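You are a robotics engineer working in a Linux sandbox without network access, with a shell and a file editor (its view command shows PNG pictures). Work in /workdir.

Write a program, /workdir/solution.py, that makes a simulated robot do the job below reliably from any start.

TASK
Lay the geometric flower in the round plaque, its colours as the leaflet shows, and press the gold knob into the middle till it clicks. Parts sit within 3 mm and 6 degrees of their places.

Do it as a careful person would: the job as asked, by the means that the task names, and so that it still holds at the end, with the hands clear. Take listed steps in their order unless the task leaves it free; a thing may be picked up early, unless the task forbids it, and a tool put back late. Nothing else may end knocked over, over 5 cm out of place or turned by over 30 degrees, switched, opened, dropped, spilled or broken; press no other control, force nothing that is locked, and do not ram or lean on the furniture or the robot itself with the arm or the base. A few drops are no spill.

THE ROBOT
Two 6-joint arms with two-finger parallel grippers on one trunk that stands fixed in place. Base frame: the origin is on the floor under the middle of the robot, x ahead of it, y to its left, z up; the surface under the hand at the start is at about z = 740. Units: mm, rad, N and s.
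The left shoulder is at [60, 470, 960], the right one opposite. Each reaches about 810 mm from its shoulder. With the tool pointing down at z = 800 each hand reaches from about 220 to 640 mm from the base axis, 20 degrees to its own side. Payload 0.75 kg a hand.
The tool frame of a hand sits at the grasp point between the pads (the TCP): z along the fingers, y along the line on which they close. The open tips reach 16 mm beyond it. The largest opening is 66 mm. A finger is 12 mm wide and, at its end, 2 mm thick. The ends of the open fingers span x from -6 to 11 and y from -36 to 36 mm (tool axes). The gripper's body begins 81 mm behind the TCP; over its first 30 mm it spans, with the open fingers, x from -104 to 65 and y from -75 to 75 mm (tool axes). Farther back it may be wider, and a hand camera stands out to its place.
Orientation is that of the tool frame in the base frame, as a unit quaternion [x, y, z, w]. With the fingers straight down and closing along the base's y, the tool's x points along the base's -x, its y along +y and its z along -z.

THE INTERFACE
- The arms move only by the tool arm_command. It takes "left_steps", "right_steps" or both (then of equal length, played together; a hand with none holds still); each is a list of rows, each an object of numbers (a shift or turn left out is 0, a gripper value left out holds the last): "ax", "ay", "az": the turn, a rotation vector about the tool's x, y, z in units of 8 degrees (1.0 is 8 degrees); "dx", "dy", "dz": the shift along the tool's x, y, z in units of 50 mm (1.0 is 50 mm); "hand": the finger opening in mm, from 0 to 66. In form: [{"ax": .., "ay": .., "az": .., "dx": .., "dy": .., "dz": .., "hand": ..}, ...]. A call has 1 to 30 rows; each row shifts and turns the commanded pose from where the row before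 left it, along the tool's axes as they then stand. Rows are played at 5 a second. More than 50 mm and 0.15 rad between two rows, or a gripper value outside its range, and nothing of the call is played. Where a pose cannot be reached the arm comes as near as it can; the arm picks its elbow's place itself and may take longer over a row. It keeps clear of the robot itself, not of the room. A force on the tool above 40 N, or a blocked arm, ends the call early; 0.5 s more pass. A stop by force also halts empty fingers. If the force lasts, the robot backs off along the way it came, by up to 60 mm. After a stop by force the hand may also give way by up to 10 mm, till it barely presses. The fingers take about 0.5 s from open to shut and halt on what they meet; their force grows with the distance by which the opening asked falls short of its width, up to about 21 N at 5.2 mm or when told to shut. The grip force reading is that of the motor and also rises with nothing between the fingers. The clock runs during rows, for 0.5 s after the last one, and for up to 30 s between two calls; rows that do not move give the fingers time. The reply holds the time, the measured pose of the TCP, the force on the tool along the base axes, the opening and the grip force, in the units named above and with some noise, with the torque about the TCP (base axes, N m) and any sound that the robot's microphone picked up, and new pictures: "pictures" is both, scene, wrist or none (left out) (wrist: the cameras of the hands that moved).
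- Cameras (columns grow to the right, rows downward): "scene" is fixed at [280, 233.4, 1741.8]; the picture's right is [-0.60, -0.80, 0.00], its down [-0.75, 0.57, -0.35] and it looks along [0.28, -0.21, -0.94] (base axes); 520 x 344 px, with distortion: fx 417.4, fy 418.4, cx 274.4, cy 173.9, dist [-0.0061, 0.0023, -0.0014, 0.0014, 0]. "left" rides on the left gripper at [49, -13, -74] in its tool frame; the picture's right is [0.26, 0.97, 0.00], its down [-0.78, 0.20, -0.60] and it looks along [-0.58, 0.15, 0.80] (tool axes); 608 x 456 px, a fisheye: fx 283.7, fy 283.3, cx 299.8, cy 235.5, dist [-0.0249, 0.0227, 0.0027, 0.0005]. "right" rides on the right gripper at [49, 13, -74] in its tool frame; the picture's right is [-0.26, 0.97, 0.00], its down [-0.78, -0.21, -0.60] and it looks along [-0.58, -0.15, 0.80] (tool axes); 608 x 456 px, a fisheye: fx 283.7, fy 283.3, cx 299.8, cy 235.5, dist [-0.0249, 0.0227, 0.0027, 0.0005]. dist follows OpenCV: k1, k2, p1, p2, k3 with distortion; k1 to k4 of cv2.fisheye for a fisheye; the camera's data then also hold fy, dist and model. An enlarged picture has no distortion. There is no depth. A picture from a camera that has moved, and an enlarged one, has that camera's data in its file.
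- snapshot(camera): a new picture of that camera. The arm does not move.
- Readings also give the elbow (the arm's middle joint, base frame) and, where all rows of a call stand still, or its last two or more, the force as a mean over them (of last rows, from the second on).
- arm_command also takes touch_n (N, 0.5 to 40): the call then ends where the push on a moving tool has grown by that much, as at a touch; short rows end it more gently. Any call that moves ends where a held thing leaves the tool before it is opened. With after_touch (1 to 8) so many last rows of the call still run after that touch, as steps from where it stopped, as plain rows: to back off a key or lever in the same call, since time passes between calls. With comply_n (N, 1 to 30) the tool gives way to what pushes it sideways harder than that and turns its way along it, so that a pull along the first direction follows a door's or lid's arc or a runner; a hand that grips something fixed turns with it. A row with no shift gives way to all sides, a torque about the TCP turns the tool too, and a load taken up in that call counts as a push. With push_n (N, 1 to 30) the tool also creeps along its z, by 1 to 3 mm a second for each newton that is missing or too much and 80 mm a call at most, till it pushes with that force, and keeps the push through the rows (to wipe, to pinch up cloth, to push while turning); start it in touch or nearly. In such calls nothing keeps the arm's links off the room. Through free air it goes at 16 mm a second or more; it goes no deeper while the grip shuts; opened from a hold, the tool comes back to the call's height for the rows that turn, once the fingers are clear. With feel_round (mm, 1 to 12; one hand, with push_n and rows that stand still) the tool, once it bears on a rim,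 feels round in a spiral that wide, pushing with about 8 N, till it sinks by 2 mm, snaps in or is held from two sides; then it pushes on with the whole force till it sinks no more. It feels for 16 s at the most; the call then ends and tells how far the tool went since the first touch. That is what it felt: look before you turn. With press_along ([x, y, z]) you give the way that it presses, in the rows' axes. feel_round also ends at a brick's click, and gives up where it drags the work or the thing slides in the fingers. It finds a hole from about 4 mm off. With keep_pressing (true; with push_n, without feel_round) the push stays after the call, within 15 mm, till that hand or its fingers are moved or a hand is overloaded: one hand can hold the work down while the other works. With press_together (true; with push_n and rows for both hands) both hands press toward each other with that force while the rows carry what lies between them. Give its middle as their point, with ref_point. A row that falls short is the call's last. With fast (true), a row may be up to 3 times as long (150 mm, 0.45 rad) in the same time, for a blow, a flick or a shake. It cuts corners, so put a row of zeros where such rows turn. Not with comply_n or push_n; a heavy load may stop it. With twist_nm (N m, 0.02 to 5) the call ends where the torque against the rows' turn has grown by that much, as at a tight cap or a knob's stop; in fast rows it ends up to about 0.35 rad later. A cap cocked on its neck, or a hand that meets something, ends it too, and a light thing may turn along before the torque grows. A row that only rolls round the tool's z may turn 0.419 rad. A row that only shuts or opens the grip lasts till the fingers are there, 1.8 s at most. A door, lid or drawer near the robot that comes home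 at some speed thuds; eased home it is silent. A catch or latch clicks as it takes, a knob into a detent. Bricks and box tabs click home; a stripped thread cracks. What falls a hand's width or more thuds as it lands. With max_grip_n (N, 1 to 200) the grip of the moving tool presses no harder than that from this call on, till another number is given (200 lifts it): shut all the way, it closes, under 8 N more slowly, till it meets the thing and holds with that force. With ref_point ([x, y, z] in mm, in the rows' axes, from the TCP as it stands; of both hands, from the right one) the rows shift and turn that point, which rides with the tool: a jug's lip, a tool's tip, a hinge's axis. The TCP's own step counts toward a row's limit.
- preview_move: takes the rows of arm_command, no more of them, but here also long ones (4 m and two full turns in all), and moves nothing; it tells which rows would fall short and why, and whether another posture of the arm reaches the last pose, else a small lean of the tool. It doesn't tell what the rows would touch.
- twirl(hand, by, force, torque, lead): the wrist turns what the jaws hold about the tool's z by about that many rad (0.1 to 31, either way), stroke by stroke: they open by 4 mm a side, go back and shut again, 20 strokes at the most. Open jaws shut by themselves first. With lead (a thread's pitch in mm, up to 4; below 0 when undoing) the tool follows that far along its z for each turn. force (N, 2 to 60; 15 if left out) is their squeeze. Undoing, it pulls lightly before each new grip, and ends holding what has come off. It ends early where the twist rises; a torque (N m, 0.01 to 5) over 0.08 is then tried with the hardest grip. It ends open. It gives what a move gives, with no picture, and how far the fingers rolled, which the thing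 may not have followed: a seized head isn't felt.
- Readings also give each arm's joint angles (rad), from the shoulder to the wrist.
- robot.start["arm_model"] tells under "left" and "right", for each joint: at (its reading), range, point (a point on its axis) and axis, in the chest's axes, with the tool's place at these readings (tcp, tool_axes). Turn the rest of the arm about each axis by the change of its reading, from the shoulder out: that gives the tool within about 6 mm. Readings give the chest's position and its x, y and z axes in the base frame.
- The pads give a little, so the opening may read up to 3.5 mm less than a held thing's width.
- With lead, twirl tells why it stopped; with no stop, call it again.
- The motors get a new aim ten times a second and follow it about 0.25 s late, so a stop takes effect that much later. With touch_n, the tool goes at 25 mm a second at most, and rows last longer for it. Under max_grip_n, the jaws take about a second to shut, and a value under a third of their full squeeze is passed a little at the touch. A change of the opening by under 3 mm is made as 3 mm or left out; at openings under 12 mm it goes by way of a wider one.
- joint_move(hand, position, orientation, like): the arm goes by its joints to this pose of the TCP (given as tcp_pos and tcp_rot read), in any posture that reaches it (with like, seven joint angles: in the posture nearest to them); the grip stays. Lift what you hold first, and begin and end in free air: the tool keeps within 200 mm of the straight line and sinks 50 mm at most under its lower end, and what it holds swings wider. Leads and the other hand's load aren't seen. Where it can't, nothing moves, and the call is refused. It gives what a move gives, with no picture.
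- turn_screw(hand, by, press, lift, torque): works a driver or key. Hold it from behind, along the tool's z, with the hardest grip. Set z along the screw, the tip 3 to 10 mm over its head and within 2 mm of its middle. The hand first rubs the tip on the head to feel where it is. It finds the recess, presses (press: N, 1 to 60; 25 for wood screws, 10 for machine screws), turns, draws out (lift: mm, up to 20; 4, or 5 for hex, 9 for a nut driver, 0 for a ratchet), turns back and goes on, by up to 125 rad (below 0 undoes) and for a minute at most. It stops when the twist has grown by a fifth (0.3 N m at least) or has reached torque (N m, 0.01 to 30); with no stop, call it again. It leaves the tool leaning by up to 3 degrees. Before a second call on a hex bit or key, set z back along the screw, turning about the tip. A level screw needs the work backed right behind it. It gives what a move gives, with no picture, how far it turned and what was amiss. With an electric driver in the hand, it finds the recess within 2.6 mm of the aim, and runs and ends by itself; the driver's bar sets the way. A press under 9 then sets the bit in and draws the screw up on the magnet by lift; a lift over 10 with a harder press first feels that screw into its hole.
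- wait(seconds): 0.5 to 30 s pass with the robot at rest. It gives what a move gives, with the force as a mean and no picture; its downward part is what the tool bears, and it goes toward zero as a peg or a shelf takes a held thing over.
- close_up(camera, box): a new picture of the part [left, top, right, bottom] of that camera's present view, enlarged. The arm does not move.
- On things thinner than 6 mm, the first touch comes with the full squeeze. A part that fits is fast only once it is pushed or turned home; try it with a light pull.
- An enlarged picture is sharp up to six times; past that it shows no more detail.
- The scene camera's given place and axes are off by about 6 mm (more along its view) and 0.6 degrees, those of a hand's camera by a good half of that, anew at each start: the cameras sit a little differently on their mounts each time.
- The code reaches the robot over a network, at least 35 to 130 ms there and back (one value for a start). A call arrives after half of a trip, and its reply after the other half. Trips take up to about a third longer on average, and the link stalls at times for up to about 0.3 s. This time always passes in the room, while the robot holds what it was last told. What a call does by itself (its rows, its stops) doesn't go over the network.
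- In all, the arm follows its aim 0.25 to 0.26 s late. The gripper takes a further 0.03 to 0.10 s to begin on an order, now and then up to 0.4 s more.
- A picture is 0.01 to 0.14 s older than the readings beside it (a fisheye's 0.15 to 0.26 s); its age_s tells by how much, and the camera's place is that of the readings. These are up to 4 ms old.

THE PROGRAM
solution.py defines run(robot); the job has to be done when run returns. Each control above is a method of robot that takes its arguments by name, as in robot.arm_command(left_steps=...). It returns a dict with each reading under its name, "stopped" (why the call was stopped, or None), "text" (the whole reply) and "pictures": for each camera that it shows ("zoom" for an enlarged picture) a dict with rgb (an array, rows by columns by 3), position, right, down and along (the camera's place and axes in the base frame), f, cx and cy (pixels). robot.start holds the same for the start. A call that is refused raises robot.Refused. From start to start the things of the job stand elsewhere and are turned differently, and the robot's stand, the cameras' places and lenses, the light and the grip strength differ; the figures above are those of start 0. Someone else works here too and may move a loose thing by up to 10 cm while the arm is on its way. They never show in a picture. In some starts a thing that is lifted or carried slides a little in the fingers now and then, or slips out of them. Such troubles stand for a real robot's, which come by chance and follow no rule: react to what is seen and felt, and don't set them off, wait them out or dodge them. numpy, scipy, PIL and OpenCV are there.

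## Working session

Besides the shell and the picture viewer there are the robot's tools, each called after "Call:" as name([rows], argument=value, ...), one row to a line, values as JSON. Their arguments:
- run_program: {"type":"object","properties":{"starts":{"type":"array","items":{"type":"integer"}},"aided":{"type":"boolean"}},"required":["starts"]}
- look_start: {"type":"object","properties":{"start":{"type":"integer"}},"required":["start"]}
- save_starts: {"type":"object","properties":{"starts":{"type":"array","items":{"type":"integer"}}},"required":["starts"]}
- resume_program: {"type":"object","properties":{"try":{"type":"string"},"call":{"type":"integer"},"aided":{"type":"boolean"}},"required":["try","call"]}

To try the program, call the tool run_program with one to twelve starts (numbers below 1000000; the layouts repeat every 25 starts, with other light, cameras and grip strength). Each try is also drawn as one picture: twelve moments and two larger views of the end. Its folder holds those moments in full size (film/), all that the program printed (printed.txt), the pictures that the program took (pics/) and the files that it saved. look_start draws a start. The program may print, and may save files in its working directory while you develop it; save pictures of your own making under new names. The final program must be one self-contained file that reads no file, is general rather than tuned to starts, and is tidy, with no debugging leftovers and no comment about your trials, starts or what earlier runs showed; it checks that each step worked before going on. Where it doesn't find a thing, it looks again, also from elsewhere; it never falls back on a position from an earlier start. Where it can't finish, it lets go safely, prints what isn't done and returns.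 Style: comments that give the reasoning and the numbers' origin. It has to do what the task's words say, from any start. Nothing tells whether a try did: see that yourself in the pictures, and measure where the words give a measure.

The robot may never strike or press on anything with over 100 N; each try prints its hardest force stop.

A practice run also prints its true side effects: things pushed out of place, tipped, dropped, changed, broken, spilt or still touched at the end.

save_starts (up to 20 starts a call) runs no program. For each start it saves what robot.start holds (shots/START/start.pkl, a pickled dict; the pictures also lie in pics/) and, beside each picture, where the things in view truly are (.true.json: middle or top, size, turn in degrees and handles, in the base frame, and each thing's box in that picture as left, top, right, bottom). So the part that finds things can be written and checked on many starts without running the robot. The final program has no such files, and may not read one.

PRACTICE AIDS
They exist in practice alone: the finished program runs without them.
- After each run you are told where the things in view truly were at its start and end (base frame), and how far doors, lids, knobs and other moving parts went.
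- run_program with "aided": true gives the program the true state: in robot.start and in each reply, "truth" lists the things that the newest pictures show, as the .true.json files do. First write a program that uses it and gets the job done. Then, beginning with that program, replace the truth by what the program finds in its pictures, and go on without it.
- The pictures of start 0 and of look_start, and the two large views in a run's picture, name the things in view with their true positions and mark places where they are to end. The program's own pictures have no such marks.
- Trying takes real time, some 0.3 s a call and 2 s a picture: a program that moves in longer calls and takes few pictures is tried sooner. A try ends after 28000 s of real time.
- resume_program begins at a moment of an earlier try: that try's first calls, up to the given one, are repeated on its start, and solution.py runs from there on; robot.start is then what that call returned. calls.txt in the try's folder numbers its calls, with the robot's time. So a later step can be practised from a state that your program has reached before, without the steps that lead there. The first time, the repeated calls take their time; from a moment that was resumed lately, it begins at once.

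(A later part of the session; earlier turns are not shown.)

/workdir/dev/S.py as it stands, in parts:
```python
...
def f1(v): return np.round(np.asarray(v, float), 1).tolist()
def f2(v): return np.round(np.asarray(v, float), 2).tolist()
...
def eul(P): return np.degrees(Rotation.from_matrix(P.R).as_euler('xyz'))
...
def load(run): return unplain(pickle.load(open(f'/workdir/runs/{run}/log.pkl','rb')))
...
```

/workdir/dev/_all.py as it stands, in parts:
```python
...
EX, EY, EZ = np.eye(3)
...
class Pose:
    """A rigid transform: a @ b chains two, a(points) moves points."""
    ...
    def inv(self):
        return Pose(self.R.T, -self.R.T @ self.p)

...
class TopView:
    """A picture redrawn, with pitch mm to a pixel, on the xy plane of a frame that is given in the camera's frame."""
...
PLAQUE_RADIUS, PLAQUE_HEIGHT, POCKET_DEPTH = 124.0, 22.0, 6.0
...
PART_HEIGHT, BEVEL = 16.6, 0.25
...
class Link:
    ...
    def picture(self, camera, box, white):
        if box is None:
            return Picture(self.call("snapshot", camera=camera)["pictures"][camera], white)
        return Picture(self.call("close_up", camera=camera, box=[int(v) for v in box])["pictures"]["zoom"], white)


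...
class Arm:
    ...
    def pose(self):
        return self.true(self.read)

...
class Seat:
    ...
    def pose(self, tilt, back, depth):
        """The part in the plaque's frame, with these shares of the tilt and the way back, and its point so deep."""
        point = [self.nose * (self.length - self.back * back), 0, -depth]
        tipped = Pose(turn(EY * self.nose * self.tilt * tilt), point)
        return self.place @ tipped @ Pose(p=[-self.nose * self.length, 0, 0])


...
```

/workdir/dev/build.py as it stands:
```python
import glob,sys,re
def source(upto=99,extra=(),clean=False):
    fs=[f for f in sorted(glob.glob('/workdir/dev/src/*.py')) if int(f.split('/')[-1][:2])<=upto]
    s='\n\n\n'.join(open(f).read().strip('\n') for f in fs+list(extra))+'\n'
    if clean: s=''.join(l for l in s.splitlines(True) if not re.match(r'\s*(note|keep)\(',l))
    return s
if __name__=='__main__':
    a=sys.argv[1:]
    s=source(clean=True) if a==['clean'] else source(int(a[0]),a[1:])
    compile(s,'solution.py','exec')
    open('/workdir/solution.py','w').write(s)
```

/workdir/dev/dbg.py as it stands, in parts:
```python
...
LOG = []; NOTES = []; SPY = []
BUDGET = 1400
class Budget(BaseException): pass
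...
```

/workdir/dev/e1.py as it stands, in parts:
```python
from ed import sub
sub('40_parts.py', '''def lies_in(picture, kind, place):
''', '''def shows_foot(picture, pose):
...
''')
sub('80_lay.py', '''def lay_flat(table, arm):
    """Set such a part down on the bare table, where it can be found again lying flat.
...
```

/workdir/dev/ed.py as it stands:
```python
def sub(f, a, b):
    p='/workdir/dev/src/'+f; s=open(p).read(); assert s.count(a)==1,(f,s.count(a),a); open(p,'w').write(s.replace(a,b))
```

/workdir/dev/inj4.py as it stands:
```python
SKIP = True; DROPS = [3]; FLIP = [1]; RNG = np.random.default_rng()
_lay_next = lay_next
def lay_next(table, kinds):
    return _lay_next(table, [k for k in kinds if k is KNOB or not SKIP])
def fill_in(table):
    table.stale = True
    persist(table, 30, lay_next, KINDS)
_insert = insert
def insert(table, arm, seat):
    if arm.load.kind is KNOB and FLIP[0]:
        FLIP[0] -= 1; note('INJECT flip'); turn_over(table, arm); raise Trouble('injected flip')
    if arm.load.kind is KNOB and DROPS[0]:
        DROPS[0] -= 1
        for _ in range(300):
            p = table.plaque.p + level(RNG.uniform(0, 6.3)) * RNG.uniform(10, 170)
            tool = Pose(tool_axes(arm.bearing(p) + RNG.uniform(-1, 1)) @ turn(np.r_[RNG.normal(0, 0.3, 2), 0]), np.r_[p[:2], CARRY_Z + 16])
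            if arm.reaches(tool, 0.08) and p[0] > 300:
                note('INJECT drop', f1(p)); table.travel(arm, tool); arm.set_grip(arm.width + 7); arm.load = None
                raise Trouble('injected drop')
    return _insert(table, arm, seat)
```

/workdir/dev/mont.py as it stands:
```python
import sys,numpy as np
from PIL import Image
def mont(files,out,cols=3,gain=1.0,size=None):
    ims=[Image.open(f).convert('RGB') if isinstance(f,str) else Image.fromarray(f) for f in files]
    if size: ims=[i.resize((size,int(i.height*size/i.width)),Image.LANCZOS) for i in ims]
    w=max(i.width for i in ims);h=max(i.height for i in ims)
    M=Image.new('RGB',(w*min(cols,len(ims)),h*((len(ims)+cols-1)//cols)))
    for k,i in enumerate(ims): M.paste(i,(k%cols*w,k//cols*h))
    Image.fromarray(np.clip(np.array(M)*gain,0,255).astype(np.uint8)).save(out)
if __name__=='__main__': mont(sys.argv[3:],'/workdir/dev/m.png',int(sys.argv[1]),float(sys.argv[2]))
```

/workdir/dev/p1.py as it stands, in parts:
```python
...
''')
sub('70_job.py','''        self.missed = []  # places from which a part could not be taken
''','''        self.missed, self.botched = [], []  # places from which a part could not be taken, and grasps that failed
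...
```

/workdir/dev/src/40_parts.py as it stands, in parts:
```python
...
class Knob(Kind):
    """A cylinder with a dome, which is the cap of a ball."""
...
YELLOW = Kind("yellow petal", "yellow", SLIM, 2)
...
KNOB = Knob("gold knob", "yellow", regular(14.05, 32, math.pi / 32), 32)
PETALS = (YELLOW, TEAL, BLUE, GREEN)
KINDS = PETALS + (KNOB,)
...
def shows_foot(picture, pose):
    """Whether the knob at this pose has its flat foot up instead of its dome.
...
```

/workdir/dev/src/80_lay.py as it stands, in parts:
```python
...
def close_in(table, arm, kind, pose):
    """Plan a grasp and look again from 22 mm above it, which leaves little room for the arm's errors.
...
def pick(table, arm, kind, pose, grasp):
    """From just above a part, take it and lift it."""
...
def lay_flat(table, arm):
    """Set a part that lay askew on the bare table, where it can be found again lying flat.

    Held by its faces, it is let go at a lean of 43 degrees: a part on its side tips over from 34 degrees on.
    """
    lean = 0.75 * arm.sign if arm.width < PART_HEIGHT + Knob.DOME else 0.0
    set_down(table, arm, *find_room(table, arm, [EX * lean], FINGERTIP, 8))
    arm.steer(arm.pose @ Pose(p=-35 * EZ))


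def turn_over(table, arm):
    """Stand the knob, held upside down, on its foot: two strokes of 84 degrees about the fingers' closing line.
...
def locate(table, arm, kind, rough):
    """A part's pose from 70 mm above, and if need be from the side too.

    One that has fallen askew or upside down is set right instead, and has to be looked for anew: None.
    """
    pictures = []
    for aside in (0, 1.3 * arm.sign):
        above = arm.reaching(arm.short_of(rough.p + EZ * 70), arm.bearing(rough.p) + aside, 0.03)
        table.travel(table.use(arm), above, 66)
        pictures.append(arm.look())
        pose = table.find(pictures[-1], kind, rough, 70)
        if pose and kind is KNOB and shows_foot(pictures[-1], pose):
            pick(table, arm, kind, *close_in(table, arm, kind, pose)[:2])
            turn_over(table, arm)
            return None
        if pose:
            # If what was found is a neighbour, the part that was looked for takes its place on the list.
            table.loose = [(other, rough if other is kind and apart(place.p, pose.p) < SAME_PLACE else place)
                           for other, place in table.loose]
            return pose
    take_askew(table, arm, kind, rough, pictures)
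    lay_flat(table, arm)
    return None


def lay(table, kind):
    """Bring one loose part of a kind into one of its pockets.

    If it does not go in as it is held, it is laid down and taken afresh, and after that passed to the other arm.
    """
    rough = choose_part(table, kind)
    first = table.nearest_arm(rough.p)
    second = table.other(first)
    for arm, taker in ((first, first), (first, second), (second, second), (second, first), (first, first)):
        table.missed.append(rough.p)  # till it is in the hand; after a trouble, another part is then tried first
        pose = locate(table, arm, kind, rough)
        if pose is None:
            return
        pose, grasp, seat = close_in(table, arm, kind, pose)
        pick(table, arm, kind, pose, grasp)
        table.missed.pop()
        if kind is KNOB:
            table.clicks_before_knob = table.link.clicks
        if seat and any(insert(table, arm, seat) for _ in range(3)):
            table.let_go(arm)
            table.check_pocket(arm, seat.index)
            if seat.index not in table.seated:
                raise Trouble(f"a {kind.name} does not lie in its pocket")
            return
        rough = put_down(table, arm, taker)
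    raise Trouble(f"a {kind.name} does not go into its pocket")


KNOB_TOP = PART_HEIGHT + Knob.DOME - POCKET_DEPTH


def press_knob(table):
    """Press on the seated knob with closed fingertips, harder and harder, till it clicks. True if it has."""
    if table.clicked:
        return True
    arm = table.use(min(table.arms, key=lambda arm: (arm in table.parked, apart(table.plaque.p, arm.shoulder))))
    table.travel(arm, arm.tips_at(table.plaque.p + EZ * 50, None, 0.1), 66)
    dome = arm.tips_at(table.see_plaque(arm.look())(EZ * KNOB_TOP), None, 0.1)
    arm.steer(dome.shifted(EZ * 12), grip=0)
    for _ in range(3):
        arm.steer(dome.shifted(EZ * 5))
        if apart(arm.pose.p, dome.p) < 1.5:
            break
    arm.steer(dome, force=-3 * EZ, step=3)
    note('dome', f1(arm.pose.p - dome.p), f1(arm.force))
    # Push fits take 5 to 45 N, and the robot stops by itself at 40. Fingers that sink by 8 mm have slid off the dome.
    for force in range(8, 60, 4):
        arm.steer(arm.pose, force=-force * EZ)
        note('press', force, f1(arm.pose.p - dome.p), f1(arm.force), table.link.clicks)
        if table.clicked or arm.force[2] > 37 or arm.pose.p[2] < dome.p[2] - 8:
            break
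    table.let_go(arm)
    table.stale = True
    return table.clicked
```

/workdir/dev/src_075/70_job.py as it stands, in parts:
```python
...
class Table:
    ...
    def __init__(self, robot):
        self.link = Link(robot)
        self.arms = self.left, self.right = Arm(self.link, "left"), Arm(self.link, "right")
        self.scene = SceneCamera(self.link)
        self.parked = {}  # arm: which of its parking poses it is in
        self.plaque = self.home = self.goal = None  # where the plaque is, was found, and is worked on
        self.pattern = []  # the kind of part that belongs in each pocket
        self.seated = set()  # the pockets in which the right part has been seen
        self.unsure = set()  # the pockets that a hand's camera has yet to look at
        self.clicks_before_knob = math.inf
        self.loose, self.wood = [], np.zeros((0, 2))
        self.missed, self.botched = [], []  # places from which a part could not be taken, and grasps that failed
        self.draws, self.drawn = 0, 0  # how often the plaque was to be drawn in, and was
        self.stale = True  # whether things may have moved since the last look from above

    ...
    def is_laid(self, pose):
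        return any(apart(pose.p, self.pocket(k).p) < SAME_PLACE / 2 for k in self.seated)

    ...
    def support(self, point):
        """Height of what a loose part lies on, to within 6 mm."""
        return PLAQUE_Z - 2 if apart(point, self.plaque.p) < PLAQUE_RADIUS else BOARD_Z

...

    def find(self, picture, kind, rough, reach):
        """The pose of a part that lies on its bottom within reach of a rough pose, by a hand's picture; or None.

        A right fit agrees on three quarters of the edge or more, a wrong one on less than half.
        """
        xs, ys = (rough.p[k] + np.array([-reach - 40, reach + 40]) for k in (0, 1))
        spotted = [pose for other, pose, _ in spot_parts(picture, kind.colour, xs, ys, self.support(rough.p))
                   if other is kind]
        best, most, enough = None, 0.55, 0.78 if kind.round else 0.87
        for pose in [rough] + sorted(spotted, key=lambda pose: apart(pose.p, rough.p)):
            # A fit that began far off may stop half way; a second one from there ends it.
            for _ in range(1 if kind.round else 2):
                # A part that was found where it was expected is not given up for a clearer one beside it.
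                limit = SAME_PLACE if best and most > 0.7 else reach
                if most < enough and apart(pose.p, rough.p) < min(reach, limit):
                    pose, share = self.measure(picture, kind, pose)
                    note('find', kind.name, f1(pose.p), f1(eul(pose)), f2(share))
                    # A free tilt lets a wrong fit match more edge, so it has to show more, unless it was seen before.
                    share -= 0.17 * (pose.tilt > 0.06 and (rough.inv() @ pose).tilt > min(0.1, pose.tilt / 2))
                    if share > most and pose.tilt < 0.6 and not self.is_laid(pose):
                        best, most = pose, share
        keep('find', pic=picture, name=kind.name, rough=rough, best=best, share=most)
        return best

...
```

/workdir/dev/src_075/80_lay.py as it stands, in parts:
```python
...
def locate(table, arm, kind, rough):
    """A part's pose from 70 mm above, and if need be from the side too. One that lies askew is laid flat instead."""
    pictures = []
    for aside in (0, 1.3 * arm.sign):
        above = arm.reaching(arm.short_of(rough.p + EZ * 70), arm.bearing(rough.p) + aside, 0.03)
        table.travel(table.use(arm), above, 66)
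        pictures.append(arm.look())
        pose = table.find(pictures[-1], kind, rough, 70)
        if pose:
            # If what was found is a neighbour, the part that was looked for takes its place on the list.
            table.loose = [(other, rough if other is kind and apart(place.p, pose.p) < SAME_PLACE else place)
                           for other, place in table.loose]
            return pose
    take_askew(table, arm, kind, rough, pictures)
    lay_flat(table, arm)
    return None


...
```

```bash
cd /workdir/runs; for s in 176 10 19 123; do echo == $s; grep -E "INJECT|FACE|stroke|LAY FLAT|ASKEW|TROUBLE|width|press|PUT|STOPPED" 076_start$s/notes.txt | cut -c1-110 | sed -E 's/gold knob/K/' | grep -v "^[0-9]* press" | tr '\n' ';' | sed 's/;[0-9]* /; /g'; echo; done
```

```text
== 176
110 FACE 10.35 3.31; width 26.6; INJECT flip; LAY FLAT [408.0, 322.0, 748.4] [-180.0, 13.9, -146.2] 63.9; stroke [-0.3, 0.2, 0.3] [-1.1, 1.0, 2.1]; width 26.6; stroke end [-0.6, -0.2, 1.8] [-4.5, 1.3, 6.0]; stroke [-0.6, -0.1, 0.1] [-2.3, 1.2, 2.1]; width 26.6; stroke end [1.2, -0.1, 0.6] [-1.2, 0.2, 1.2]; TROUBLE injected flip ; FACE 0.79 5.05; width 26.2; LAY FLAT [379.4, 367.6, 747.7] [-180.0, 0.0, 76.7] -85.5; stroke [0.8, 0.3, 0.9] [-3.7, 0.1, 1.6]; width 26.2; stroke end [-0.5, -0.3, 0.8] [-2.5, 1.2, 2.6]; stroke [0.0, 0.0, -0.3] [-2.6, -0.3, 2.2]; width 26.2; stroke end [-0.5, 1.1, 0.4] [-1.6, 1.8, 2.6]; FACE 13.49 4.3; width 26.6; INJECT drop [307.8, -113.9, 762.0]; TROUBLE injected drop ; FACE 1.49 4.42; width 26.2; LAY FLAT [330.5, -272.4, 747.7] [180.0, 0.0, 102.0] -114.2; stroke [-0.4, 0.1, 0.1] [-0.5, -1.8, 1.0]; width 26.2; stroke end [-0.7, 1.2, 0.1] [-2.3, -1.1, 1.7]; stroke [0.0, 0.2, -0.5] [-2.3, -1.6, 2.6]; width 26.2; stroke end [-0.8, -1.1, 0.6] [-1.6, -1.3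, 1.7]; TROUBLE a K is not where it was seen ; FACE 15.39 4.82; width 26.2; INJECT drop [323.2, 26.4, 762.0]; TROUBLE injected drop ; FACE 13.6 4.95; width 26.2; INJECT drop [353.0, -21.2, 762.0]; TROUBLE injected drop ; FACE 6.46 4.65; width 26.2; TROUBLE a K does not lie in its pocket ; FACE 0.78 4.88; width 26.6; LAY FLAT [355.4, -272.5, 747.7] [180.0, 0.0, 99.6] -114.2; stroke [-0.7, 0.1, -0.6] [-2.8, -2.6, 1.7]; width 26.2; stroke end [-0.3, -0.2, -0.6] [-1.5, -0.7, 1.0]; stroke [-0.4, -0.0, -1.1] [-1.9, -2.0, 2.4]; width 26.2; stroke end [0.5, -0.3, 0.8] [-3.0, -0.8, 3.1]; FACE 11.46 4.37; width 26.2;
== 10
112 FACE 13.07 3.86; width 26.3; INJECT flip; LAY FLAT [404.7, 416.4, 748.4] [180.0, 13.9, 85.8] -93.9; stroke [1.2, -0.0, 0.4] [-2.1, -1.0, 1.6]; width 26.5; stroke end [-0.4, 0.5, 0.7] [-3.2, 1.6, 4.0]; stroke [-1.1, 0.4, 0.3] [-1.3, -0.8, 2.4]; width 26.3; stroke end [-0.9, 0.2, -0.5] [-1.6, 0.0, 2.7]; TROUBLE injected flip ; FACE 0.9 5.3; width 26.4; LAY FLAT [379.4, 367.6, 747.7] [-180.0, 0.0, 76.7] -85.5; stroke [0.5, 0.6, 0.6] [-0.8, 0.9, 2.0]; width 26.3; stroke end [-1.3, 0.4, 0.7] [-2.4, 0.9, 1.0]; stroke [-0.1, 0.3, -1.3] [-2.0, 0.7, 1.3]; width 26.3; stroke end [-1.1, 0.3, 0.9] [-1.4, 1.0, 1.8]; FACE 11.53 4.36; width 26.2; INJECT drop [319.5, 18.5, 762.0]; TROUBLE injected drop ; ASKEW K [290.1, 1.9, 770.0] 121.0 21.4; width 19.9; LAY FLAT [305.0, 270.0, 748.0] [-137.0, 0.0, 140.8] -24.9; FACE 10.86 4.44; width 26.3; INJECT drop [351.0, 63.5, 762.0]; TROUBLE injected drop ; FACE 11.52 4.05; width 26.3; INJECT drop [379.0, 41.9, 762.0]; TROUBLE injected drop ; ASKEW K [364.6, 58.6, 770.0] 90.0 23.0; width 19.9; LAY FLAT [355.0, 270.0, 748.0] [-137.0, 0.0, 174.5] 4.4; FACE 12.27 4.37; width 26.4;
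== 19
113 FACE 6.0 1.57; width 26.5; INJECT flip; LAY FLAT [382.7, 273.7, 749.4] [-180.0, 27.9, -126.1] 100.5; stroke [0.2, -0.4, 0.1] [-1.0, 1.0, 1.4]; width 26.5; stroke end [-1.1, -0.4, 1.4] [-3.1, 1.5, 5.5]; stroke [-0.6, -0.0, 0.3] [-0.9, 1.5, 1.0]; width 26.2; stroke end [0.2, 0.6, -0.7] [-1.9, 0.6, 1.9]; TROUBLE injected flip ; FACE 0.91 5.27; width 26.5; LAY FLAT [330.5, 272.4, 747.7] [-180.0, 0.0, -102.0] 114.2; stroke [0.2, -1.4, 1.1] [-0.2, 0.3, 1.6]; width 26.5; stroke end [-0.6, -0.5, 1.0] [-1.4, 0.4, 2.7]; stroke [-0.1, 0.7, 0.3] [-1.3, 1.6, 1.7]; width 26.2; stroke end [1.6, 0.6, 1.0] [-1.9, 0.4, 1.7]; FACE 10.09 3.95; width 26.5; INJECT drop [434.0, 139.4, 762.0]; TROUBLE injected drop ; FACE 0.92 3.55; width 26.7; LAY FLAT [355.4, 272.5, 747.7] [-180.0, 0.0, -99.6] 114.2; stroke [-0.9, -0.8, -0.2] [-0.7, 2.2, 2.4]; width 26.2; stroke end [0.3, 0.6, 2.5] [-4.3, 2.6, 7.1]; stroke [0.0, 0.8, -0.3] [-1.3, 2.1, 2.1]; width 26.5; stroke end [-1.6, 0.4, 0.1] [-1.8, 0.2, 1.7]; FACE 10.54 4.12; width 26.5; INJECT drop [460.8, 104.4, 762.0]; TROUBLE injected drop ; ASKEW K [525.7, 67.2, 755.0] 90.0 25.0; width 19.8; LAY FLAT [380.0, 270.0, 748.0] [-137.0, 0.0, 176.6] 5.8; FACE 10.19 4.0; width 26.2; INJECT drop [327.5, 58.8, 762.0]; TROUBLE injected drop ; ASKEW K [316.7, 85.0, 770.0] 90.0 24.0; width 20.0; LAY FLAT [305.0, 270.0, 748.0] [-137.0, 0.0, 140.8] -24.9; FACE 10.83 4.13; width 26.2;
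== 123
112 FACE 13.28 2.8; width 26.5; INJECT flip; LAY FLAT [380.0, 323.6, 748.4] [-180.0, 13.9, -90.6] 121.3; stroke [0.6, 0.3, 0.7] [-0.5, 1.3, 1.4]; width 26.5; stroke end [0.9, 0.1, 1.7] [-4.8, 1.6, 8.9]; stroke [-0.6, -0.5, 0.1] [-2.6, 3.0, 2.4]; width 26.5; stroke end [-1.5, -0.2, 0.7] [-1.7, 0.5, 3.4]; TROUBLE injected flip ; FACE 0.87 5.28; width 26.2; TROUBLE there is no room to lay a part down ; PUT DOWN [330.0, 295.0, 740.0] left for left; FACE 1.07 5.2; width 26.5; TROUBLE there is no room to lay a part down ; PUT DOWN [305.0, 245.0, 740.0] left for left; FACE 1.04 5.43; width 26.5; LAY FLAT [355.1, 322.5, 747.7] [180.0, 0.0, -92.4] 114.2; stroke [0.1, -0.8, -0.9] [-1.4, 2.2, 2.2]; width 26.5; stroke end [-0.6, 0.2, 1.2] [-2.3, 0.1, 2.7]; stroke [0.5, 0.3, 1.1] [-2.2, 1.5, 2.1]; width 26.5; stroke end [0.6, 1.4, 2.3] [-6.1, 3.9, 13.6]; FACE 13.34 4.3; width 26.5; INJECT drop [333.5, 22.8, 762.0]; TROUBLE injected drop ; FACE 2.48 4.31; width 26.5; LAY FLAT [356.7, -246.9, 747.7] [180.0, 0.0, 131.4] -85.6; stroke [1.3, 2.1, -0.7] [-2.0, -1.5, 1.4]; width 26.5; stroke end [-1.0, -0.5, 3.2] [-4.8, -3.2, 9.6]; stroke [0.1, -0.8, 0.6] [-1.6, -1.6, 2.1]; width 26.5; stroke end [-0.5, -0.9, 0.5] [-5.5, -2.3, 4.8]; FACE 14.13 3.89; width 26.5; INJECT drop [362.5, -90.1, 762.0]; TROUBLE injected drop ; FACE 13.81 3.92; width 26.5; INJECT drop [365.4, 33.4, 762.0]; TROUBLE injected drop ; ASKEW K [400.1, 67.8, 770.0] 180.0 24.0; width 26.5; LAY FLAT [305.0, 270.0, 748.0] [180.0, 0.0, 140.7] 0.0; FACE 1.06 5.33; width 26.5; LAY FLAT [355.1, 322.5, 747.7] [180.0, 0.0, -92.4] 114.2; stroke [-0.4, -0.2, -0.6] [-2.0, 2.2, 2.4]; width 26.5; stroke end [1.3, 0.7, 0.1] [-1.1, -0.3, 0.8]; stroke [-0.1, 0.5, 0.1] [-3.2, 2.1, 2.2]; width 26.5; stroke end [0.1, -0.5, 0.9] [-1.3,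 -0.3, 1.7]; FACE 12.61 4.32; width 26.5;
```

```bash
cd /workdir/dev; cat > t6.py <<'E'
from S import *
ims=[]
for s in sys.argv[1:]:
    L=load(s)
    N=[l for l in open(f'/workdir/runs/{s}/notes.txt') if 'FACE' in l]
    for l in N:
        n=int(l.split()[0]); e=[e for e in L if e['tag']=='find' and e['n']==n][-1]
        v=TopView(e['pic'],e['pic'].pose.inv()@e['best']@Pose(p=EZ*PART_HEIGHT),(-25,25),(-25,25),0.25); im=np.ascontiguousarray(v.rgb.astype(np.uint8))
        cv2.circle(im,(100,100),40,(255,0,255),1); cv2.putText(im,' '.join(l.split()[2:]),(3,14),0,0.5,(0,0,0),1); ims.append(im)
        print(s,l.strip(),f1(e['best'].p),f1(eul(e['best'])),f2(e['share'])) if 4<float(l.split()[2])<8 or 2<float(l.split()[2])<4 else 0
mont(ims,'m.png',8,1.4)
E
python3 t6.py 076_start176 076_start10 076_start19 076_start123; grep -B8 -A30 "FACE 6.46" ../runs/076_start176/notes.txt | cut -c1-130
```

```text
076_start176 337 FACE 6.46 4.65 [365.0, -7.6, 763.6] [-0.3, -7.2, 0.2] 0.57
076_start19 113 FACE 6.0 1.57 [616.6, 150.2, 740.6] [15.5, 0.3, 0.0] 0.62
076_start123 281 FACE 2.48 4.31 [365.9, -27.0, 754.5] [-2.6, -22.0, 0.7] 0.56
325 TROUBLE injected drop 
327 RESET left [-2.3, -0.3, -9.1]
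328 reset left [-2.1, -0.2, -7.2]
330 scene plaque 760 [363.5, -5.9, 763.2] [0.0, -0.1, 31.5]
334 UNSURE set()
334 DRAW [363.6, -6.2, 762.0] 31.5 goal [363.1, -5.0, 762.0] 30.5
337 find gold knob [365.0, -7.6, 763.6] [-0.3, -7.2, 0.2] 0.74
337 find gold knob [365.0, -7.5, 763.5] [-0.1, -7.3, 0.4] 0.74
337 FACE 6.46 4.65
337 PLAN gold knob pocket 12 direct True lengthwise False [0.0, 0.0] cost 0.0 opening 44.0
340 find gold knob [370.7, -6.3, 760.8] [-1.9, -25.6, 0.7] 0.81
340 find gold knob [369.1, -7.5, 760.4] [-6.4, -19.3, 1.1] 0.79
342 pick err [0.2, -0.4, -0.6]
344 width 26.2
347 held [-0.9, -0.3, 24.9] [3.4, -0.3, 0.0] [0.6, 2.2, -0.5] 0.9
348 plaque 0 430 [-0.1, 0.4, -0.6] [-0.0, -0.0, 0.0]
348 hover [5.4, -1.2, 25.9] [0.6, -6.0, -0.5]
350 held [-3.0, -0.8, 26.7] [2.1, -0.5, -1.8] [-0.1, -3.6, -0.0] 0.88
351 plaque 0 409 [-0.1, 0.1, -0.6] [-0.1, 0.0, -0.0]
351 hover [6.6, -1.5, 2.2] [-0.2, -12.4, -0.1]
352 hover [2.6, -1.0, 2.5] [-0.0, -8.8, -0.2]
353 dip   [4.4, -0.0, -2.6] [-0.1, -8.6, -0.2] [-2.7, -4.7, 0.7]
354 ahead [-1.0, 2.9, -2.9] [-0.1, -8.1, 0.2] [3.4, 6.5, -1.2]
355 half  [-1.2, 3.0, -3.0] [-1.2, 3.1, -2.0] [0.3, -4.1, 0.3] [-3.1, -5.7, 8.3]
356 half  [-0.7, 3.0, -3.2] [-0.8, 3.1, -2.2] [0.1, -4.3, 0.3] [-2.1, -5.8, 12.5]
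357 level [-0.6, 2.9, -3.2] [0.1, -0.2, 0.2] [-3.1, -5.2, 8.1]
360 held [-0.1, -0.0, 23.8] [-2.8, 0.8, 3.0] [-0.1, 6.6, 0.1] 0.83
361 plaque 0 438 [0.2, 0.1, -0.2] [-0.1, 0.0, 0.0]
361 hover [0.2, 2.7, 31.7] [0.2, -2.1, 0.2]
363 held [-0.1, -0.0, 23.8] [0.0, -0.0, -0.1] [0.1, 0.1, -0.1] 0.85
364 plaque 0 416 [-0.1, -0.1, -0.4] [-0.1, 0.0, -0.0]
364 hover [3.8, 0.2, 4.5] [-0.0, -8.4, -0.3]
365 dip   [4.2, 0.2, -2.2] [0.2, -8.7, 0.1] [0.9, 1.6, 1.0]
366 ahead [1.5, 1.6, -2.6] [0.4, -8.5, 0.1] [5.9, 7.4, -1.8]
367 half  [1.4, 0.3, -4.7] [1.4, 0.3, -3.6] [-0.0, -4.4, 0.0] [0.2, -3.0, 5.2]
368 level [1.5, 0.3, -4.4] [0.2, -0.4, -0.1] [-1.3, -4.3, 8.0]
373 plaque 0 537 [-0.4, -0.1, -0.2] [-0.0, 0.0, 0.1]
373 askew False
373 seated gold knob [1.3, 5.8, -2.8] 0.0 1.0 aside 4.0
```

View /workdir/dev/m.png

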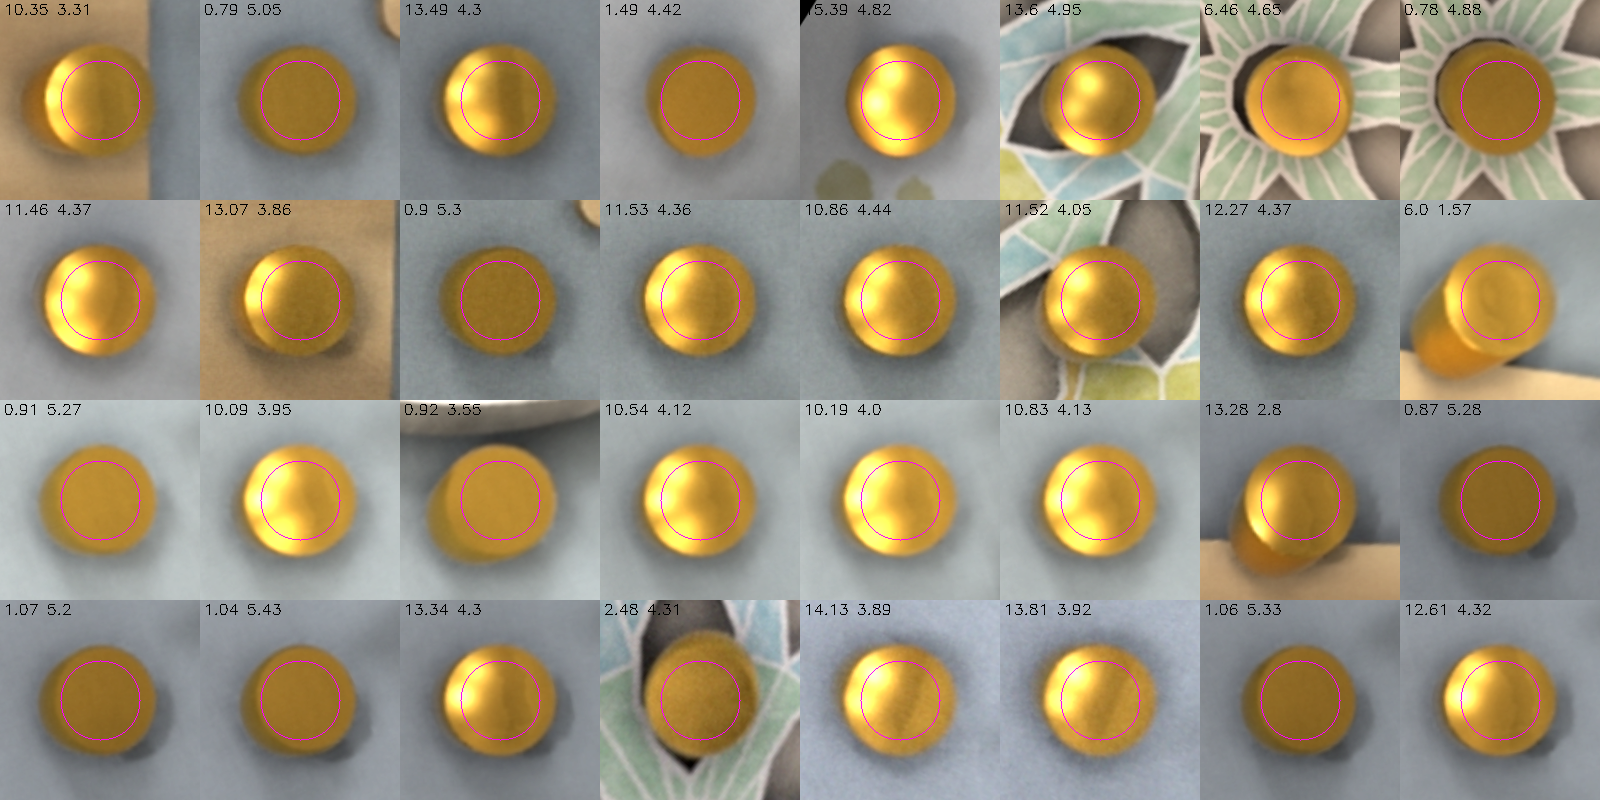

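```bash
cd /workdir/dev; grep -n "BOARD_Z =" src/*.py; grep -n "Knob.DOME\|KNOB_TOP" src/*.py; cat > e2.py <<'E'
from ed import sub
sub('80_lay.py', '''    """A part's pose from 70 mm above, and if need be from the side too.

    One that has fallen askew or upside down is set right instead, and has to be looked for anew: None.
    """
    pictures = []
''', '''    """A part's pose from 70 mm above, and if need be from the side too. One that lies askew is laid flat instead."""
    pictures, table.upside_down = [], False
''')
sub('80_lay.py', '''        if pose and kind is KNOB and shows_foot(pictures[-1], pose):
            pick(table, arm, kind, *close_in(table, arm, kind, pose)[:2])
            turn_over(table, arm)
            return None
''', '')
sub('80_lay.py', '''        table.missed.pop()
        if kind is KNOB:
''', '''        table.missed.pop()
        if table.upside_down:
            turn_over(table, arm)
            return
        if kind is KNOB:
''')
sub('80_lay.py', '''KNOB_TOP = PART_HEIGHT + Knob.DOME - POCKET_DEPTH


''', '')
sub('80_lay.py', '(EZ * KNOB_TOP)', '(EZ * (KNOB_HEIGHT - POCKET_DEPTH))')
sub('80_lay.py', 'arm.width < PART_HEIGHT + Knob.DOME else', 'arm.width < KNOB_HEIGHT else')
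sub('40_parts.py', '''PETALS = (YELLOW''', '''KNOB_HEIGHT = PART_HEIGHT + Knob.DOME
PETALS = (YELLOW''')
sub('70_job.py', '''        self.clicks_before_knob = math.inf
''', '''        self.clicks_before_knob = math.inf
        self.upside_down = False  # whether the part that is being taken is the knob with its foot up
''')
sub('70_job.py', '''        """The pose of a part that lies on its bottom within reach of a rough pose, by a hand's picture; or None.
''', '''        """The pose of a part that is not on its side, within reach of a rough pose, by a hand's picture; or None.
''')
sub('70_job.py', '''                    # A free tilt lets''', '''                    if kind is KNOB and share > 0.6 and not self.is_laid(pose) and shows_foot(picture, pose):
                        self.upside_down = True
                        return self.stood_level(picture, pose)
                    # A free tilt lets''')
sub('70_job.py', '''    def find(self, picture, kind, rough, reach):
''', '''    def stood_level(self, picture, pose):
        """Upside down, the knob's outline tells its lean and distance badly: only the line of sight is kept."""
        face = pose(EZ * PART_HEIGHT)
        view = picture.pose.p - face
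        return Pose(p=face + view * (self.support(face) + KNOB_HEIGHT - face[2]) / view[2] - EZ * KNOB_HEIGHT)

    def find(self, picture, kind, rough, reach):
''')
E
python3 e2.py; sed -n '/^def lay(table/,/^def press_knob/p' src/80_lay.py
```

```text
src/60_scene.py:5:BOARD_Z = TABLE_Z + 5  # parts lie on boards 6 mm thick, or half off them
src/80_lay.py:239:    lean = 0.75 * arm.sign if arm.width < PART_HEIGHT + Knob.DOME else 0.0
src/80_lay.py:249:    tools = find_room(table, arm, np.outer(np.linspace(-0.73, 0.73, 7), EY), PAD, Knob.DOME + PART_HEIGHT / 2)
src/80_lay.py:357:KNOB_TOP = PART_HEIGHT + Knob.DOME - POCKET_DEPTH
src/80_lay.py:366:    dome = arm.tips_at(table.see_plaque(arm.look())(EZ * KNOB_TOP), None, 0.1)
def lay(table, kind):
    """Bring one loose part of a kind into one of its pockets.

    If it does not go in as it is held, it is laid down and taken afresh, and after that passed to the other arm.
    """
    rough = choose_part(table, kind)
    first = table.nearest_arm(rough.p)
    second = table.other(first)
    for arm, taker in ((first, first), (first, second), (second, second), (second, first), (first, first)):
        table.missed.append(rough.p)  # till it is in the hand; after a trouble, another part is then tried first
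        pose = locate(table, arm, kind, rough)
        if pose is None:
            return
        pose, grasp, seat = close_in(table, arm, kind, pose)
        pick(table, arm, kind, pose, grasp)
        table.missed.pop()
        if table.upside_down:
            turn_over(table, arm)
            return
        if kind is KNOB:
            table.clicks_before_knob = table.link.clicks
        if seat and any(insert(table, arm, seat) for _ in range(3)):
            table.let_go(arm)
            table.check_pocket(arm, seat.index)
            if seat.index not in table.seated:
                raise Trouble(f"a {kind.name} does not lie in its pocket")
            return
        rough = put_down(table, arm, taker)
    raise Trouble(f"a {kind.name} does not go into its pocket")


def press_knob(table):
```

```bash
cd /workdir/dev; sed -i 's/^SKIP = True; DROPS = \[3\]; FLIP = \[1\]/SKIP = False; DROPS = [4]; FLIP = [0]/; s/RNG.uniform(10, 170)/RNG.uniform(0, 140)/' inj4.py; sed -i 's/^BUDGET = 1400/BUDGET = 1600/' dbg.py; python3 - <<'E'
import build
open('/workdir/solution.py','w').write(build.source(99,['inj4.py','dbg.py']))
E
python3 -m py_compile ../solution.py; head -1 inj4.py; df -h /workdir | tail -1
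```

```text
SKIP = False; DROPS = [4]; FLIP = [0]; RNG = np.random.default_rng()
/dev/vda        252G   29G   53G  36% /
```

Call:
run_program(starts=[176,35,44,102,131,147])

```text
start 176: the program ran to its end; ended at 1485 s after 939 calls; force stops 0; side effects: none; picture: runs/077_start176/film.png
truly, at the start (base frame, mm): round plaque middle [508.0, -46.0, 751.0], turned -89.0 degrees; yellow petal middle [475.0, 295.0, 754.0], turned -152.0 degrees; teal petal middle [478.0, 205.0, 754.0], turned -5.0 degrees; yellow petal middle [638.0, 180.0, 754.0], turned -151.0 degrees; teal petal middle [478.0, 141.0, 754.0], turned 3.0 degrees; yellow petal middle [549.0, 199.0, 754.0], turned -42.0 degrees; teal petal middle [563.0, 284.0, 754.0], turned 147.0 degrees; blue petal middle [469.0, -250.0, 754.0], turned 26.0 degrees; green petal middle [441.0, -377.0, 753.0], turned 85.0 degrees; blue petal middle [594.0, -240.0, 754.0], turned -5.0 degrees; green petal middle [541.0, -398.0, 754.0], turned 44.0 degrees; blue petal middle [587.0, -307.0, 754.0], turned -108.0 degrees; green petal middle [674.0, -338.0, 754.0], turned -133.0 degrees; gold knob middle [639.0, 257.0, 756.0], turned -69.0 degrees; slim petal board middle [548.0, 205.0, 743.0], turned -90.0 degrees; wide petal board middle [557.0, -306.0, 743.0], turned -87.0 degrees
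truly, at the end (base frame, mm): round plaque middle [504.0, -45.0, 751.0], turned -107.0 degrees; yellow petal middle [488.0, -95.0, 765.0], turned 73.0 degrees; teal petal middle [539.0, -83.0, 765.0], turned -47.0 degrees; yellow petal middle [467.0, -7.0, 765.0], turned 133.0 degrees; teal petal middle [453.0, -57.0, 764.0], turned -167.0 degrees; yellow petal middle [553.0, -33.0, 764.0], turned 15.0 degrees; teal petal middle [518.0, 5.0, 764.0], turned 73.0 degrees; blue petal middle [567.0, 15.0, 765.0], turned 43.0 degrees; green petal middle [439.0, -105.0, 765.0], turned -137.0 degrees; blue petal middle [419.0, -20.0, 765.0], turned 163.0 degrees; green petal middle [587.0, -70.0, 765.0], turned -17.0 degrees; blue petal middle [524.0, -130.0, 764.0], turned -77.0 degrees; green petal middle [483.0, 40.0, 765.0], turned 103.0 degrees; gold knob middle [459.0, -58.0, 783.0], turned 109.0 degrees; wide petal board middle [557.0, -306.0, 743.0], turned -87.0 degrees
Looking again: injected drop
Looking again: a gold knob is not where it was seen
Looking again: no loose gold knob is in sight and within reach
Looking again: no loose gold knob is in sight and within reach
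Looking again: injected drop
Looking again: a gold knob is not where it was seen
Looking again: a gold knob is not where it was seen
Looking again: a gold knob is not where it was seen
Looking again: a gold knob is not where it was seen
Looking again: a gold knob is not where it was seen
Looking again: a gold knob is not where it was seen
Looking again: a gold knob is not where it was seen
Looking again: a gold knob is not where it was seen
Looking again: a gold knob is not where it was seen
Giving up: a gold knob is not where it was seen
Not laid: gold knob
The knob has not clicked.
calls 939 t 1483.0

start 35: the program ran to its end; ended at 1281 s after 825 calls; force stops 0; side effects: none; picture: runs/077_start35/film.png
truly, at the start (base frame, mm): round plaque middle [558.0, 45.0, 751.0], turned -93.0 degrees; yellow petal middle [477.0, 364.0, 754.0], turned 9.0 degrees; teal petal middle [478.0, 300.0, 754.0], turned -3.0 degrees; yellow petal middle [546.0, 364.0, 754.0], turned -100.0 degrees; teal petal middle [480.0, 236.0, 754.0], turned 5.0 degrees; yellow petal middle [625.0, 223.0, 754.0], turned 122.0 degrees; teal petal middle [564.0, 302.0, 754.0], turned 6.0 degrees; blue petal middle [503.0, -151.0, 754.0], turned 7.0 degrees; green petal middle [514.0, -284.0, 754.0], turned 175.0 degrees; blue petal middle [657.0, -173.0, 754.0], turned 111.0 degrees; green petal middle [436.0, -320.0, 753.0], turned -168.0 degrees; blue petal middle [629.0, -327.0, 752.0], turned 163.0 degrees; green petal middle [490.0, -207.0, 754.0], turned 170.0 degrees; gold knob middle [629.0, 314.0, 756.0], turned 175.0 degrees; wide petal board middle [548.0, -215.0, 743.0], turned -90.0 degrees; slim petal board middle [548.0, 302.0, 743.0], turned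 -88.0 degrees
truly, at the end (base frame, mm): round plaque middle [546.0, 45.0, 751.0], turned -91.0 degrees; yellow petal middle [544.0, -7.0, 765.0], turned -91.0 degrees; teal petal middle [589.0, 18.0, 765.0], turned -32.0 degrees; yellow petal middle [590.0, 70.0, 765.0], turned -150.0 degrees; teal petal middle [499.0, 19.0, 765.0], turned 29.0 degrees; yellow petal middle [500.0, 71.0, 764.0], turned -32.0 degrees; teal petal middle [546.0, 97.0, 764.0], turned -91.0 degrees; blue petal middle [458.0, 46.0, 765.0], turned 179.0 degrees; green petal middle [633.0, 43.0, 765.0], turned -1.0 degrees; blue petal middle [590.0, 119.0, 764.0], turned 59.0 degrees; green petal middle [503.0, 121.0, 765.0], turned 119.0 degrees; blue petal middle [588.0, -33.0, 765.0], turned -61.0 degrees; green petal middle [500.0, -31.0, 765.0], turned -121.0 degrees; gold knob middle [546.0, 45.0, 767.0], turned 100.0 degrees; slim petal board middle [548.0, 302.0, 743.0], turned -88.0 degrees
Looking again: injected drop
Looking again: injected drop
Looking again: injected drop
Looking again: injected drop
The flower is laid and the knob has clicked.
calls 825 t 1279.5

start 44: the program ran to its end; ended at 1365 s after 880 calls; force stops 0; side effects: none; picture: runs/077_start44/film.png
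truly, at the start (base frame, mm): round plaque middle [558.0, -5.0, 751.0], turned -90.0 degrees; yellow petal middle [472.0, 321.0, 754.0], turned 77.0 degrees; teal petal middle [478.0, 242.0, 754.0], turned 3.0 degrees; yellow petal middle [593.0, 325.0, 754.0], turned -35.0 degrees; teal petal middle [487.0, 179.0, 754.0], turned 11.0 degrees; yellow petal middle [551.0, 251.0, 754.0], turned -140.0 degrees; teal petal middle [648.0, 251.0, 754.0], turned -61.0 degrees; blue petal middle [485.0, -177.0, 754.0], turned 129.0 degrees; green petal middle [472.0, -279.0, 754.0], turned -126.0 degrees; blue petal middle [670.0, -256.0, 752.0], turned 104.0 degrees; green petal middle [473.0, -368.0, 754.0], turned 68.0 degrees; blue petal middle [589.0, -329.0, 754.0], turned 180.0 degrees; green petal middle [595.0, -225.0, 754.0], turned -51.0 degrees; gold knob middle [615.0, 151.0, 754.0], turned 20.0 degrees; wide petal board middle [546.0, -266.0, 743.0], turned -88.0 degrees; slim petal board middle [548.0, 252.0, 743.0], turned -82.0 degrees
truly, at the end (base frame, mm): round plaque middle [554.0, -4.0, 751.0], turned -91.0 degrees; yellow petal middle [552.0, -56.0, 765.0], turned 89.0 degrees; teal petal middle [597.0, -31.0, 765.0], turned 148.0 degrees; yellow petal middle [508.0, 23.0, 765.0], turned 148.0 degrees; teal petal middle [507.0, -29.0, 765.0], turned -151.0 degrees; yellow petal middle [599.0, 21.0, 765.0], turned -151.0 degrees; teal petal middle [554.0, 47.0, 764.0], turned 89.0 degrees; blue petal middle [599.0, 71.0, 765.0], turned 59.0 degrees; green petal middle [511.0, 73.0, 765.0], turned 119.0 degrees; blue petal middle [466.0, -2.0, 765.0], turned 179.0 degrees; green petal middle [640.0, -6.0, 765.0], turned -1.0 degrees; blue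 petal middle [595.0, -81.0, 765.0], turned -61.0 degrees; green petal middle [507.0, -79.0, 765.0], turned -121.0 degrees; gold knob middle [554.0, -4.0, 767.0], turned -130.0 degrees; wide petal board middle [546.0, -266.0, 743.0], turned -88.0 degrees
Looking again: injected drop
   STOPPED 492 stopped in row 2 (left hand): the held thing left the tool; the comman
Looking again: stopped in row 2 (left hand): the held thing left the tool; the commanded pose is now the measured one
Looking again: injected drop
Looking again: injected drop
Looking again: injected drop
The flower is laid and the knob has clicked.
calls 880 t 1363.7

start 102: the program ran to its end; ended at 1477 s after 944 calls; force stops 0; side effects: none; picture: runs/077_start102/film.png
truly, at the start (base frame, mm): round plaque middle [523.0, 111.0, 751.0], turned -92.0 degrees; yellow petal middle [470.0, 438.0, 754.0], turned 9.0 degrees; teal petal middle [472.0, 374.0, 754.0], turned -3.0 degrees; yellow petal middle [647.0, 386.0, 754.0], turned -88.0 degrees; teal petal middle [474.0, 310.0, 754.0], turned 5.0 degrees; yellow petal middle [586.0, 361.0, 754.0], turned 101.0 degrees; teal petal middle [657.0, 462.0, 754.0], turned -35.0 degrees; blue petal middle [620.0, -82.0, 754.0], turned -161.0 degrees; green petal middle [522.0, -92.0, 754.0], turned 88.0 degrees; blue petal middle [425.0, -259.0, 752.0], turned -27.0 degrees; green petal middle [550.0, -240.0, 754.0], turned 170.0 degrees; blue petal middle [676.0, -230.0, 753.0], turned 175.0 degrees; green petal middle [594.0, -173.0, 754.0], turned 5.0 degrees; gold knob middle [648.0, 302.0, 756.0], turned 126.0 degrees; wide petal board middle [553.0, -173.0, 743.0], turned -89.0 degrees; slim petal board middle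 [541.0, 376.0, 743.0], turned -88.0 degrees
truly, at the end (base frame, mm): round plaque middle [520.0, 110.0, 751.0], turned -79.0 degrees; yellow petal middle [530.0, 59.0, 764.0], turned -78.0 degrees; teal petal middle [568.0, 94.0, 765.0], turned -20.0 degrees; yellow petal middle [470.0, 127.0, 765.0], turned 160.0 degrees; teal petal middle [480.0, 75.0, 764.0], turned 41.0 degrees; yellow petal middle [558.0, 144.0, 765.0], turned 42.0 degrees; teal petal middle [509.0, 161.0, 764.0], turned 103.0 degrees; blue petal middle [548.0, 193.0, 765.0], turned 71.0 degrees; green petal middle [461.0, 176.0, 764.0], turned 131.0 degrees; blue petal middle [433.0, 93.0, 765.0], turned -169.0 degrees; green petal middle [491.0, 27.0, 765.0], turned -109.0 degrees; blue petal middle [577.0, 44.0, 765.0], turned -49.0 degrees; green petal middle [605.0, 128.0, 765.0], turned 11.0 degrees; gold knob middle [520.0, 110.0, 767.0], turned -142.0 degrees; slim petal board middle [541.0, 376.0, 743.0], turned -88.0 degrees
Looking again: injected drop
Looking again: injected drop
Looking again: injected drop
   STOPPED 654 stopped in row 2 (left hand): the held thing left the tool; the comman
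Looking again: stopped in row 2 (left hand): the held thing left the tool; the commanded pose is now the measured one
Looking again: injected drop
The flower is laid and the knob has clicked.
calls 944 t 1476.1

start 131: the program ran to its end; ended at 1413 s after 895 calls; force stops 0; side effects: none; picture: runs/077_start131/film.png
truly, at the start (base frame, mm): round plaque middle [558.0, -5.0, 751.0], turned -90.0 degrees; yellow petal middle [478.0, 309.0, 754.0], turned -173.0 degrees; teal petal middle [470.0, 256.0, 754.0], turned -3.0 degrees; yellow petal middle [628.0, 327.0, 754.0], turned -23.0 degrees; teal petal middle [482.0, 183.0, 754.0], turned 104.0 degrees; yellow petal middle [613.0, 164.0, 754.0], turned 149.0 degrees; teal petal middle [556.0, 258.0, 754.0], turned 6.0 degrees; blue petal middle [506.0, -215.0, 754.0], turned -41.0 degrees; green petal middle [436.0, -375.0, 753.0], turned 72.0 degrees; blue petal middle [618.0, -183.0, 754.0], turned -150.0 degrees; green petal middle [537.0, -356.0, 754.0], turned -67.0 degrees; blue petal middle [624.0, -333.0, 754.0], turned -79.0 degrees; green petal middle [589.0, -265.0, 754.0], turned 4.0 degrees; gold knob middle [653.0, 270.0, 756.0], turned 68.0 degrees; wide petal board middle [548.0, -265.0, 743.0], turned -90.0 degrees; slim petal board middle [540.0, 258.0, 743.0], turned -88.0 degrees
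truly, at the end (base frame, mm): round plaque middle [545.0, -4.0, 751.0], turned -91.0 degrees; yellow petal middle [543.0, -56.0, 765.0], turned -91.0 degrees; teal petal middle [588.0, -31.0, 765.0], turned -32.0 degrees; yellow petal middle [589.0, 21.0, 765.0], turned 31.0 degrees; teal petal middle [499.0, -30.0, 764.0], turned -151.0 degrees; yellow petal middle [499.0, 23.0, 764.0], turned 149.0 degrees; teal petal middle [545.0, 48.0, 765.0], turned -91.0 degrees; blue petal middle [589.0, 71.0, 764.0], turned 59.0 degrees; green petal middle [631.0, -5.0, 765.0], turned -1.0 degrees; blue petal middle [456.0, -3.0, 765.0], turned 179.0 degrees; green petal middle [501.0, 72.0, 765.0], turned 119.0 degrees; blue petal middle [587.0, -81.0, 765.0], turned -61.0 degrees; green petal middle [499.0, -80.0, 765.0], turned -121.0 degrees; gold knob middle [545.0, -4.0, 767.0], turned -158.0 degrees; slim petal board middle [540.0, 258.0, 743.0], turned -88.0 degrees
Looking again: injected drop
Looking again: a gold knob is not where it was seen
Looking again: injected drop
Looking again: injected drop
Looking again: injected drop
The flower is laid and the knob has clicked.
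calls 895 t 1411.6

start 147: the program ran to its end; ended at 1333 s after 907 calls; force stops 0; side effects: none; picture: runs/077_start147/film.png
truly, at the start (base frame, mm): round plaque middle [574.0, 52.0, 751.0], turned 90.0 degrees; yellow petal middle [474.0, 371.0, 754.0], turned 10.0 degrees; teal petal middle [478.0, 307.0, 754.0], turned -2.0 degrees; yellow petal middle [650.0, 402.0, 754.0], turned 57.0 degrees; teal petal middle [482.0, 244.0, 754.0], turned 6.0 degrees; yellow petal middle [537.0, 347.0, 754.0], turned -75.0 degrees; teal petal middle [640.0, 332.0, 754.0], turned 154.0 degrees; blue petal middle [506.0, -128.0, 754.0], turned 86.0 degrees; green petal middle [503.0, -215.0, 754.0], turned 175.0 degrees; blue petal middle [630.0, -134.0, 754.0], turned 15.0 degrees; green petal middle [490.0, -327.0, 752.0], turned 143.0 degrees; blue petal middle [564.0, -288.0, 754.0], turned -80.0 degrees; green petal middle [640.0, -276.0, 754.0], turned -18.0 degrees; gold knob middle [636.0, 252.0, 756.0], turned -156.0 degrees; slim petal board middle [548.0, 312.0, 743.0], turned -87.0 degrees; wide petal board middle [548.0, -215.0, 743.0], turned -90.0 degrees
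truly, at the end (base frame, mm): round plaque middle [564.0, 51.0, 751.0], turned 91.0 degrees; yellow petal middle [564.0, -1.0, 765.0], turned -89.0 degrees; teal petal middle [609.0, 26.0, 765.0], turned 150.0 degrees; yellow petal middle [518.0, 77.0, 764.0], turned 150.0 degrees; teal petal middle [519.0, 24.0, 765.0], turned -148.0 degrees; yellow petal middle [608.0, 77.0, 765.0], turned -149.0 degrees; teal petal middle [563.0, 103.0, 764.0], turned 92.0 degrees; blue petal middle [476.0, 49.0, 764.0], turned -179.0 degrees; green petal middle [518.0, 127.0, 764.0], turned 120.0 degrees; blue petal middle [606.0, 127.0, 765.0], turned 61.0 degrees; green petal middle [651.0, 53.0, 765.0], turned 1.0 degrees; blue petal middle [609.0, -24.0, 765.0], turned -59.0 degrees; green petal middle [521.0, -26.0, 765.0], turned -119.0 degrees
Looking again: injected drop
Looking again: a gold knob did not come between the fingers
Looking again: a gold knob is not where it was seen
Looking again: injected drop
Looking again: injected drop
Looking again: injected drop
Looking again: a gold knob is not where it was seen
Looking again: a gold knob is not where it was seen
Looking again: a gold knob is not where it was seen
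Looking again: a gold knob is not where it was seen
Looking again: no loose gold knob is in sight and within reach
Looking again: no loose gold knob is in sight and within reach
Looking again: no loose gold knob is in sight and within reach
Looking again: a gold knob is not where it was seen
Giving up: a gold knob is not where it was seen
Not laid: gold knob
The knob has not clicked.
calls 907 t 1332.2
```

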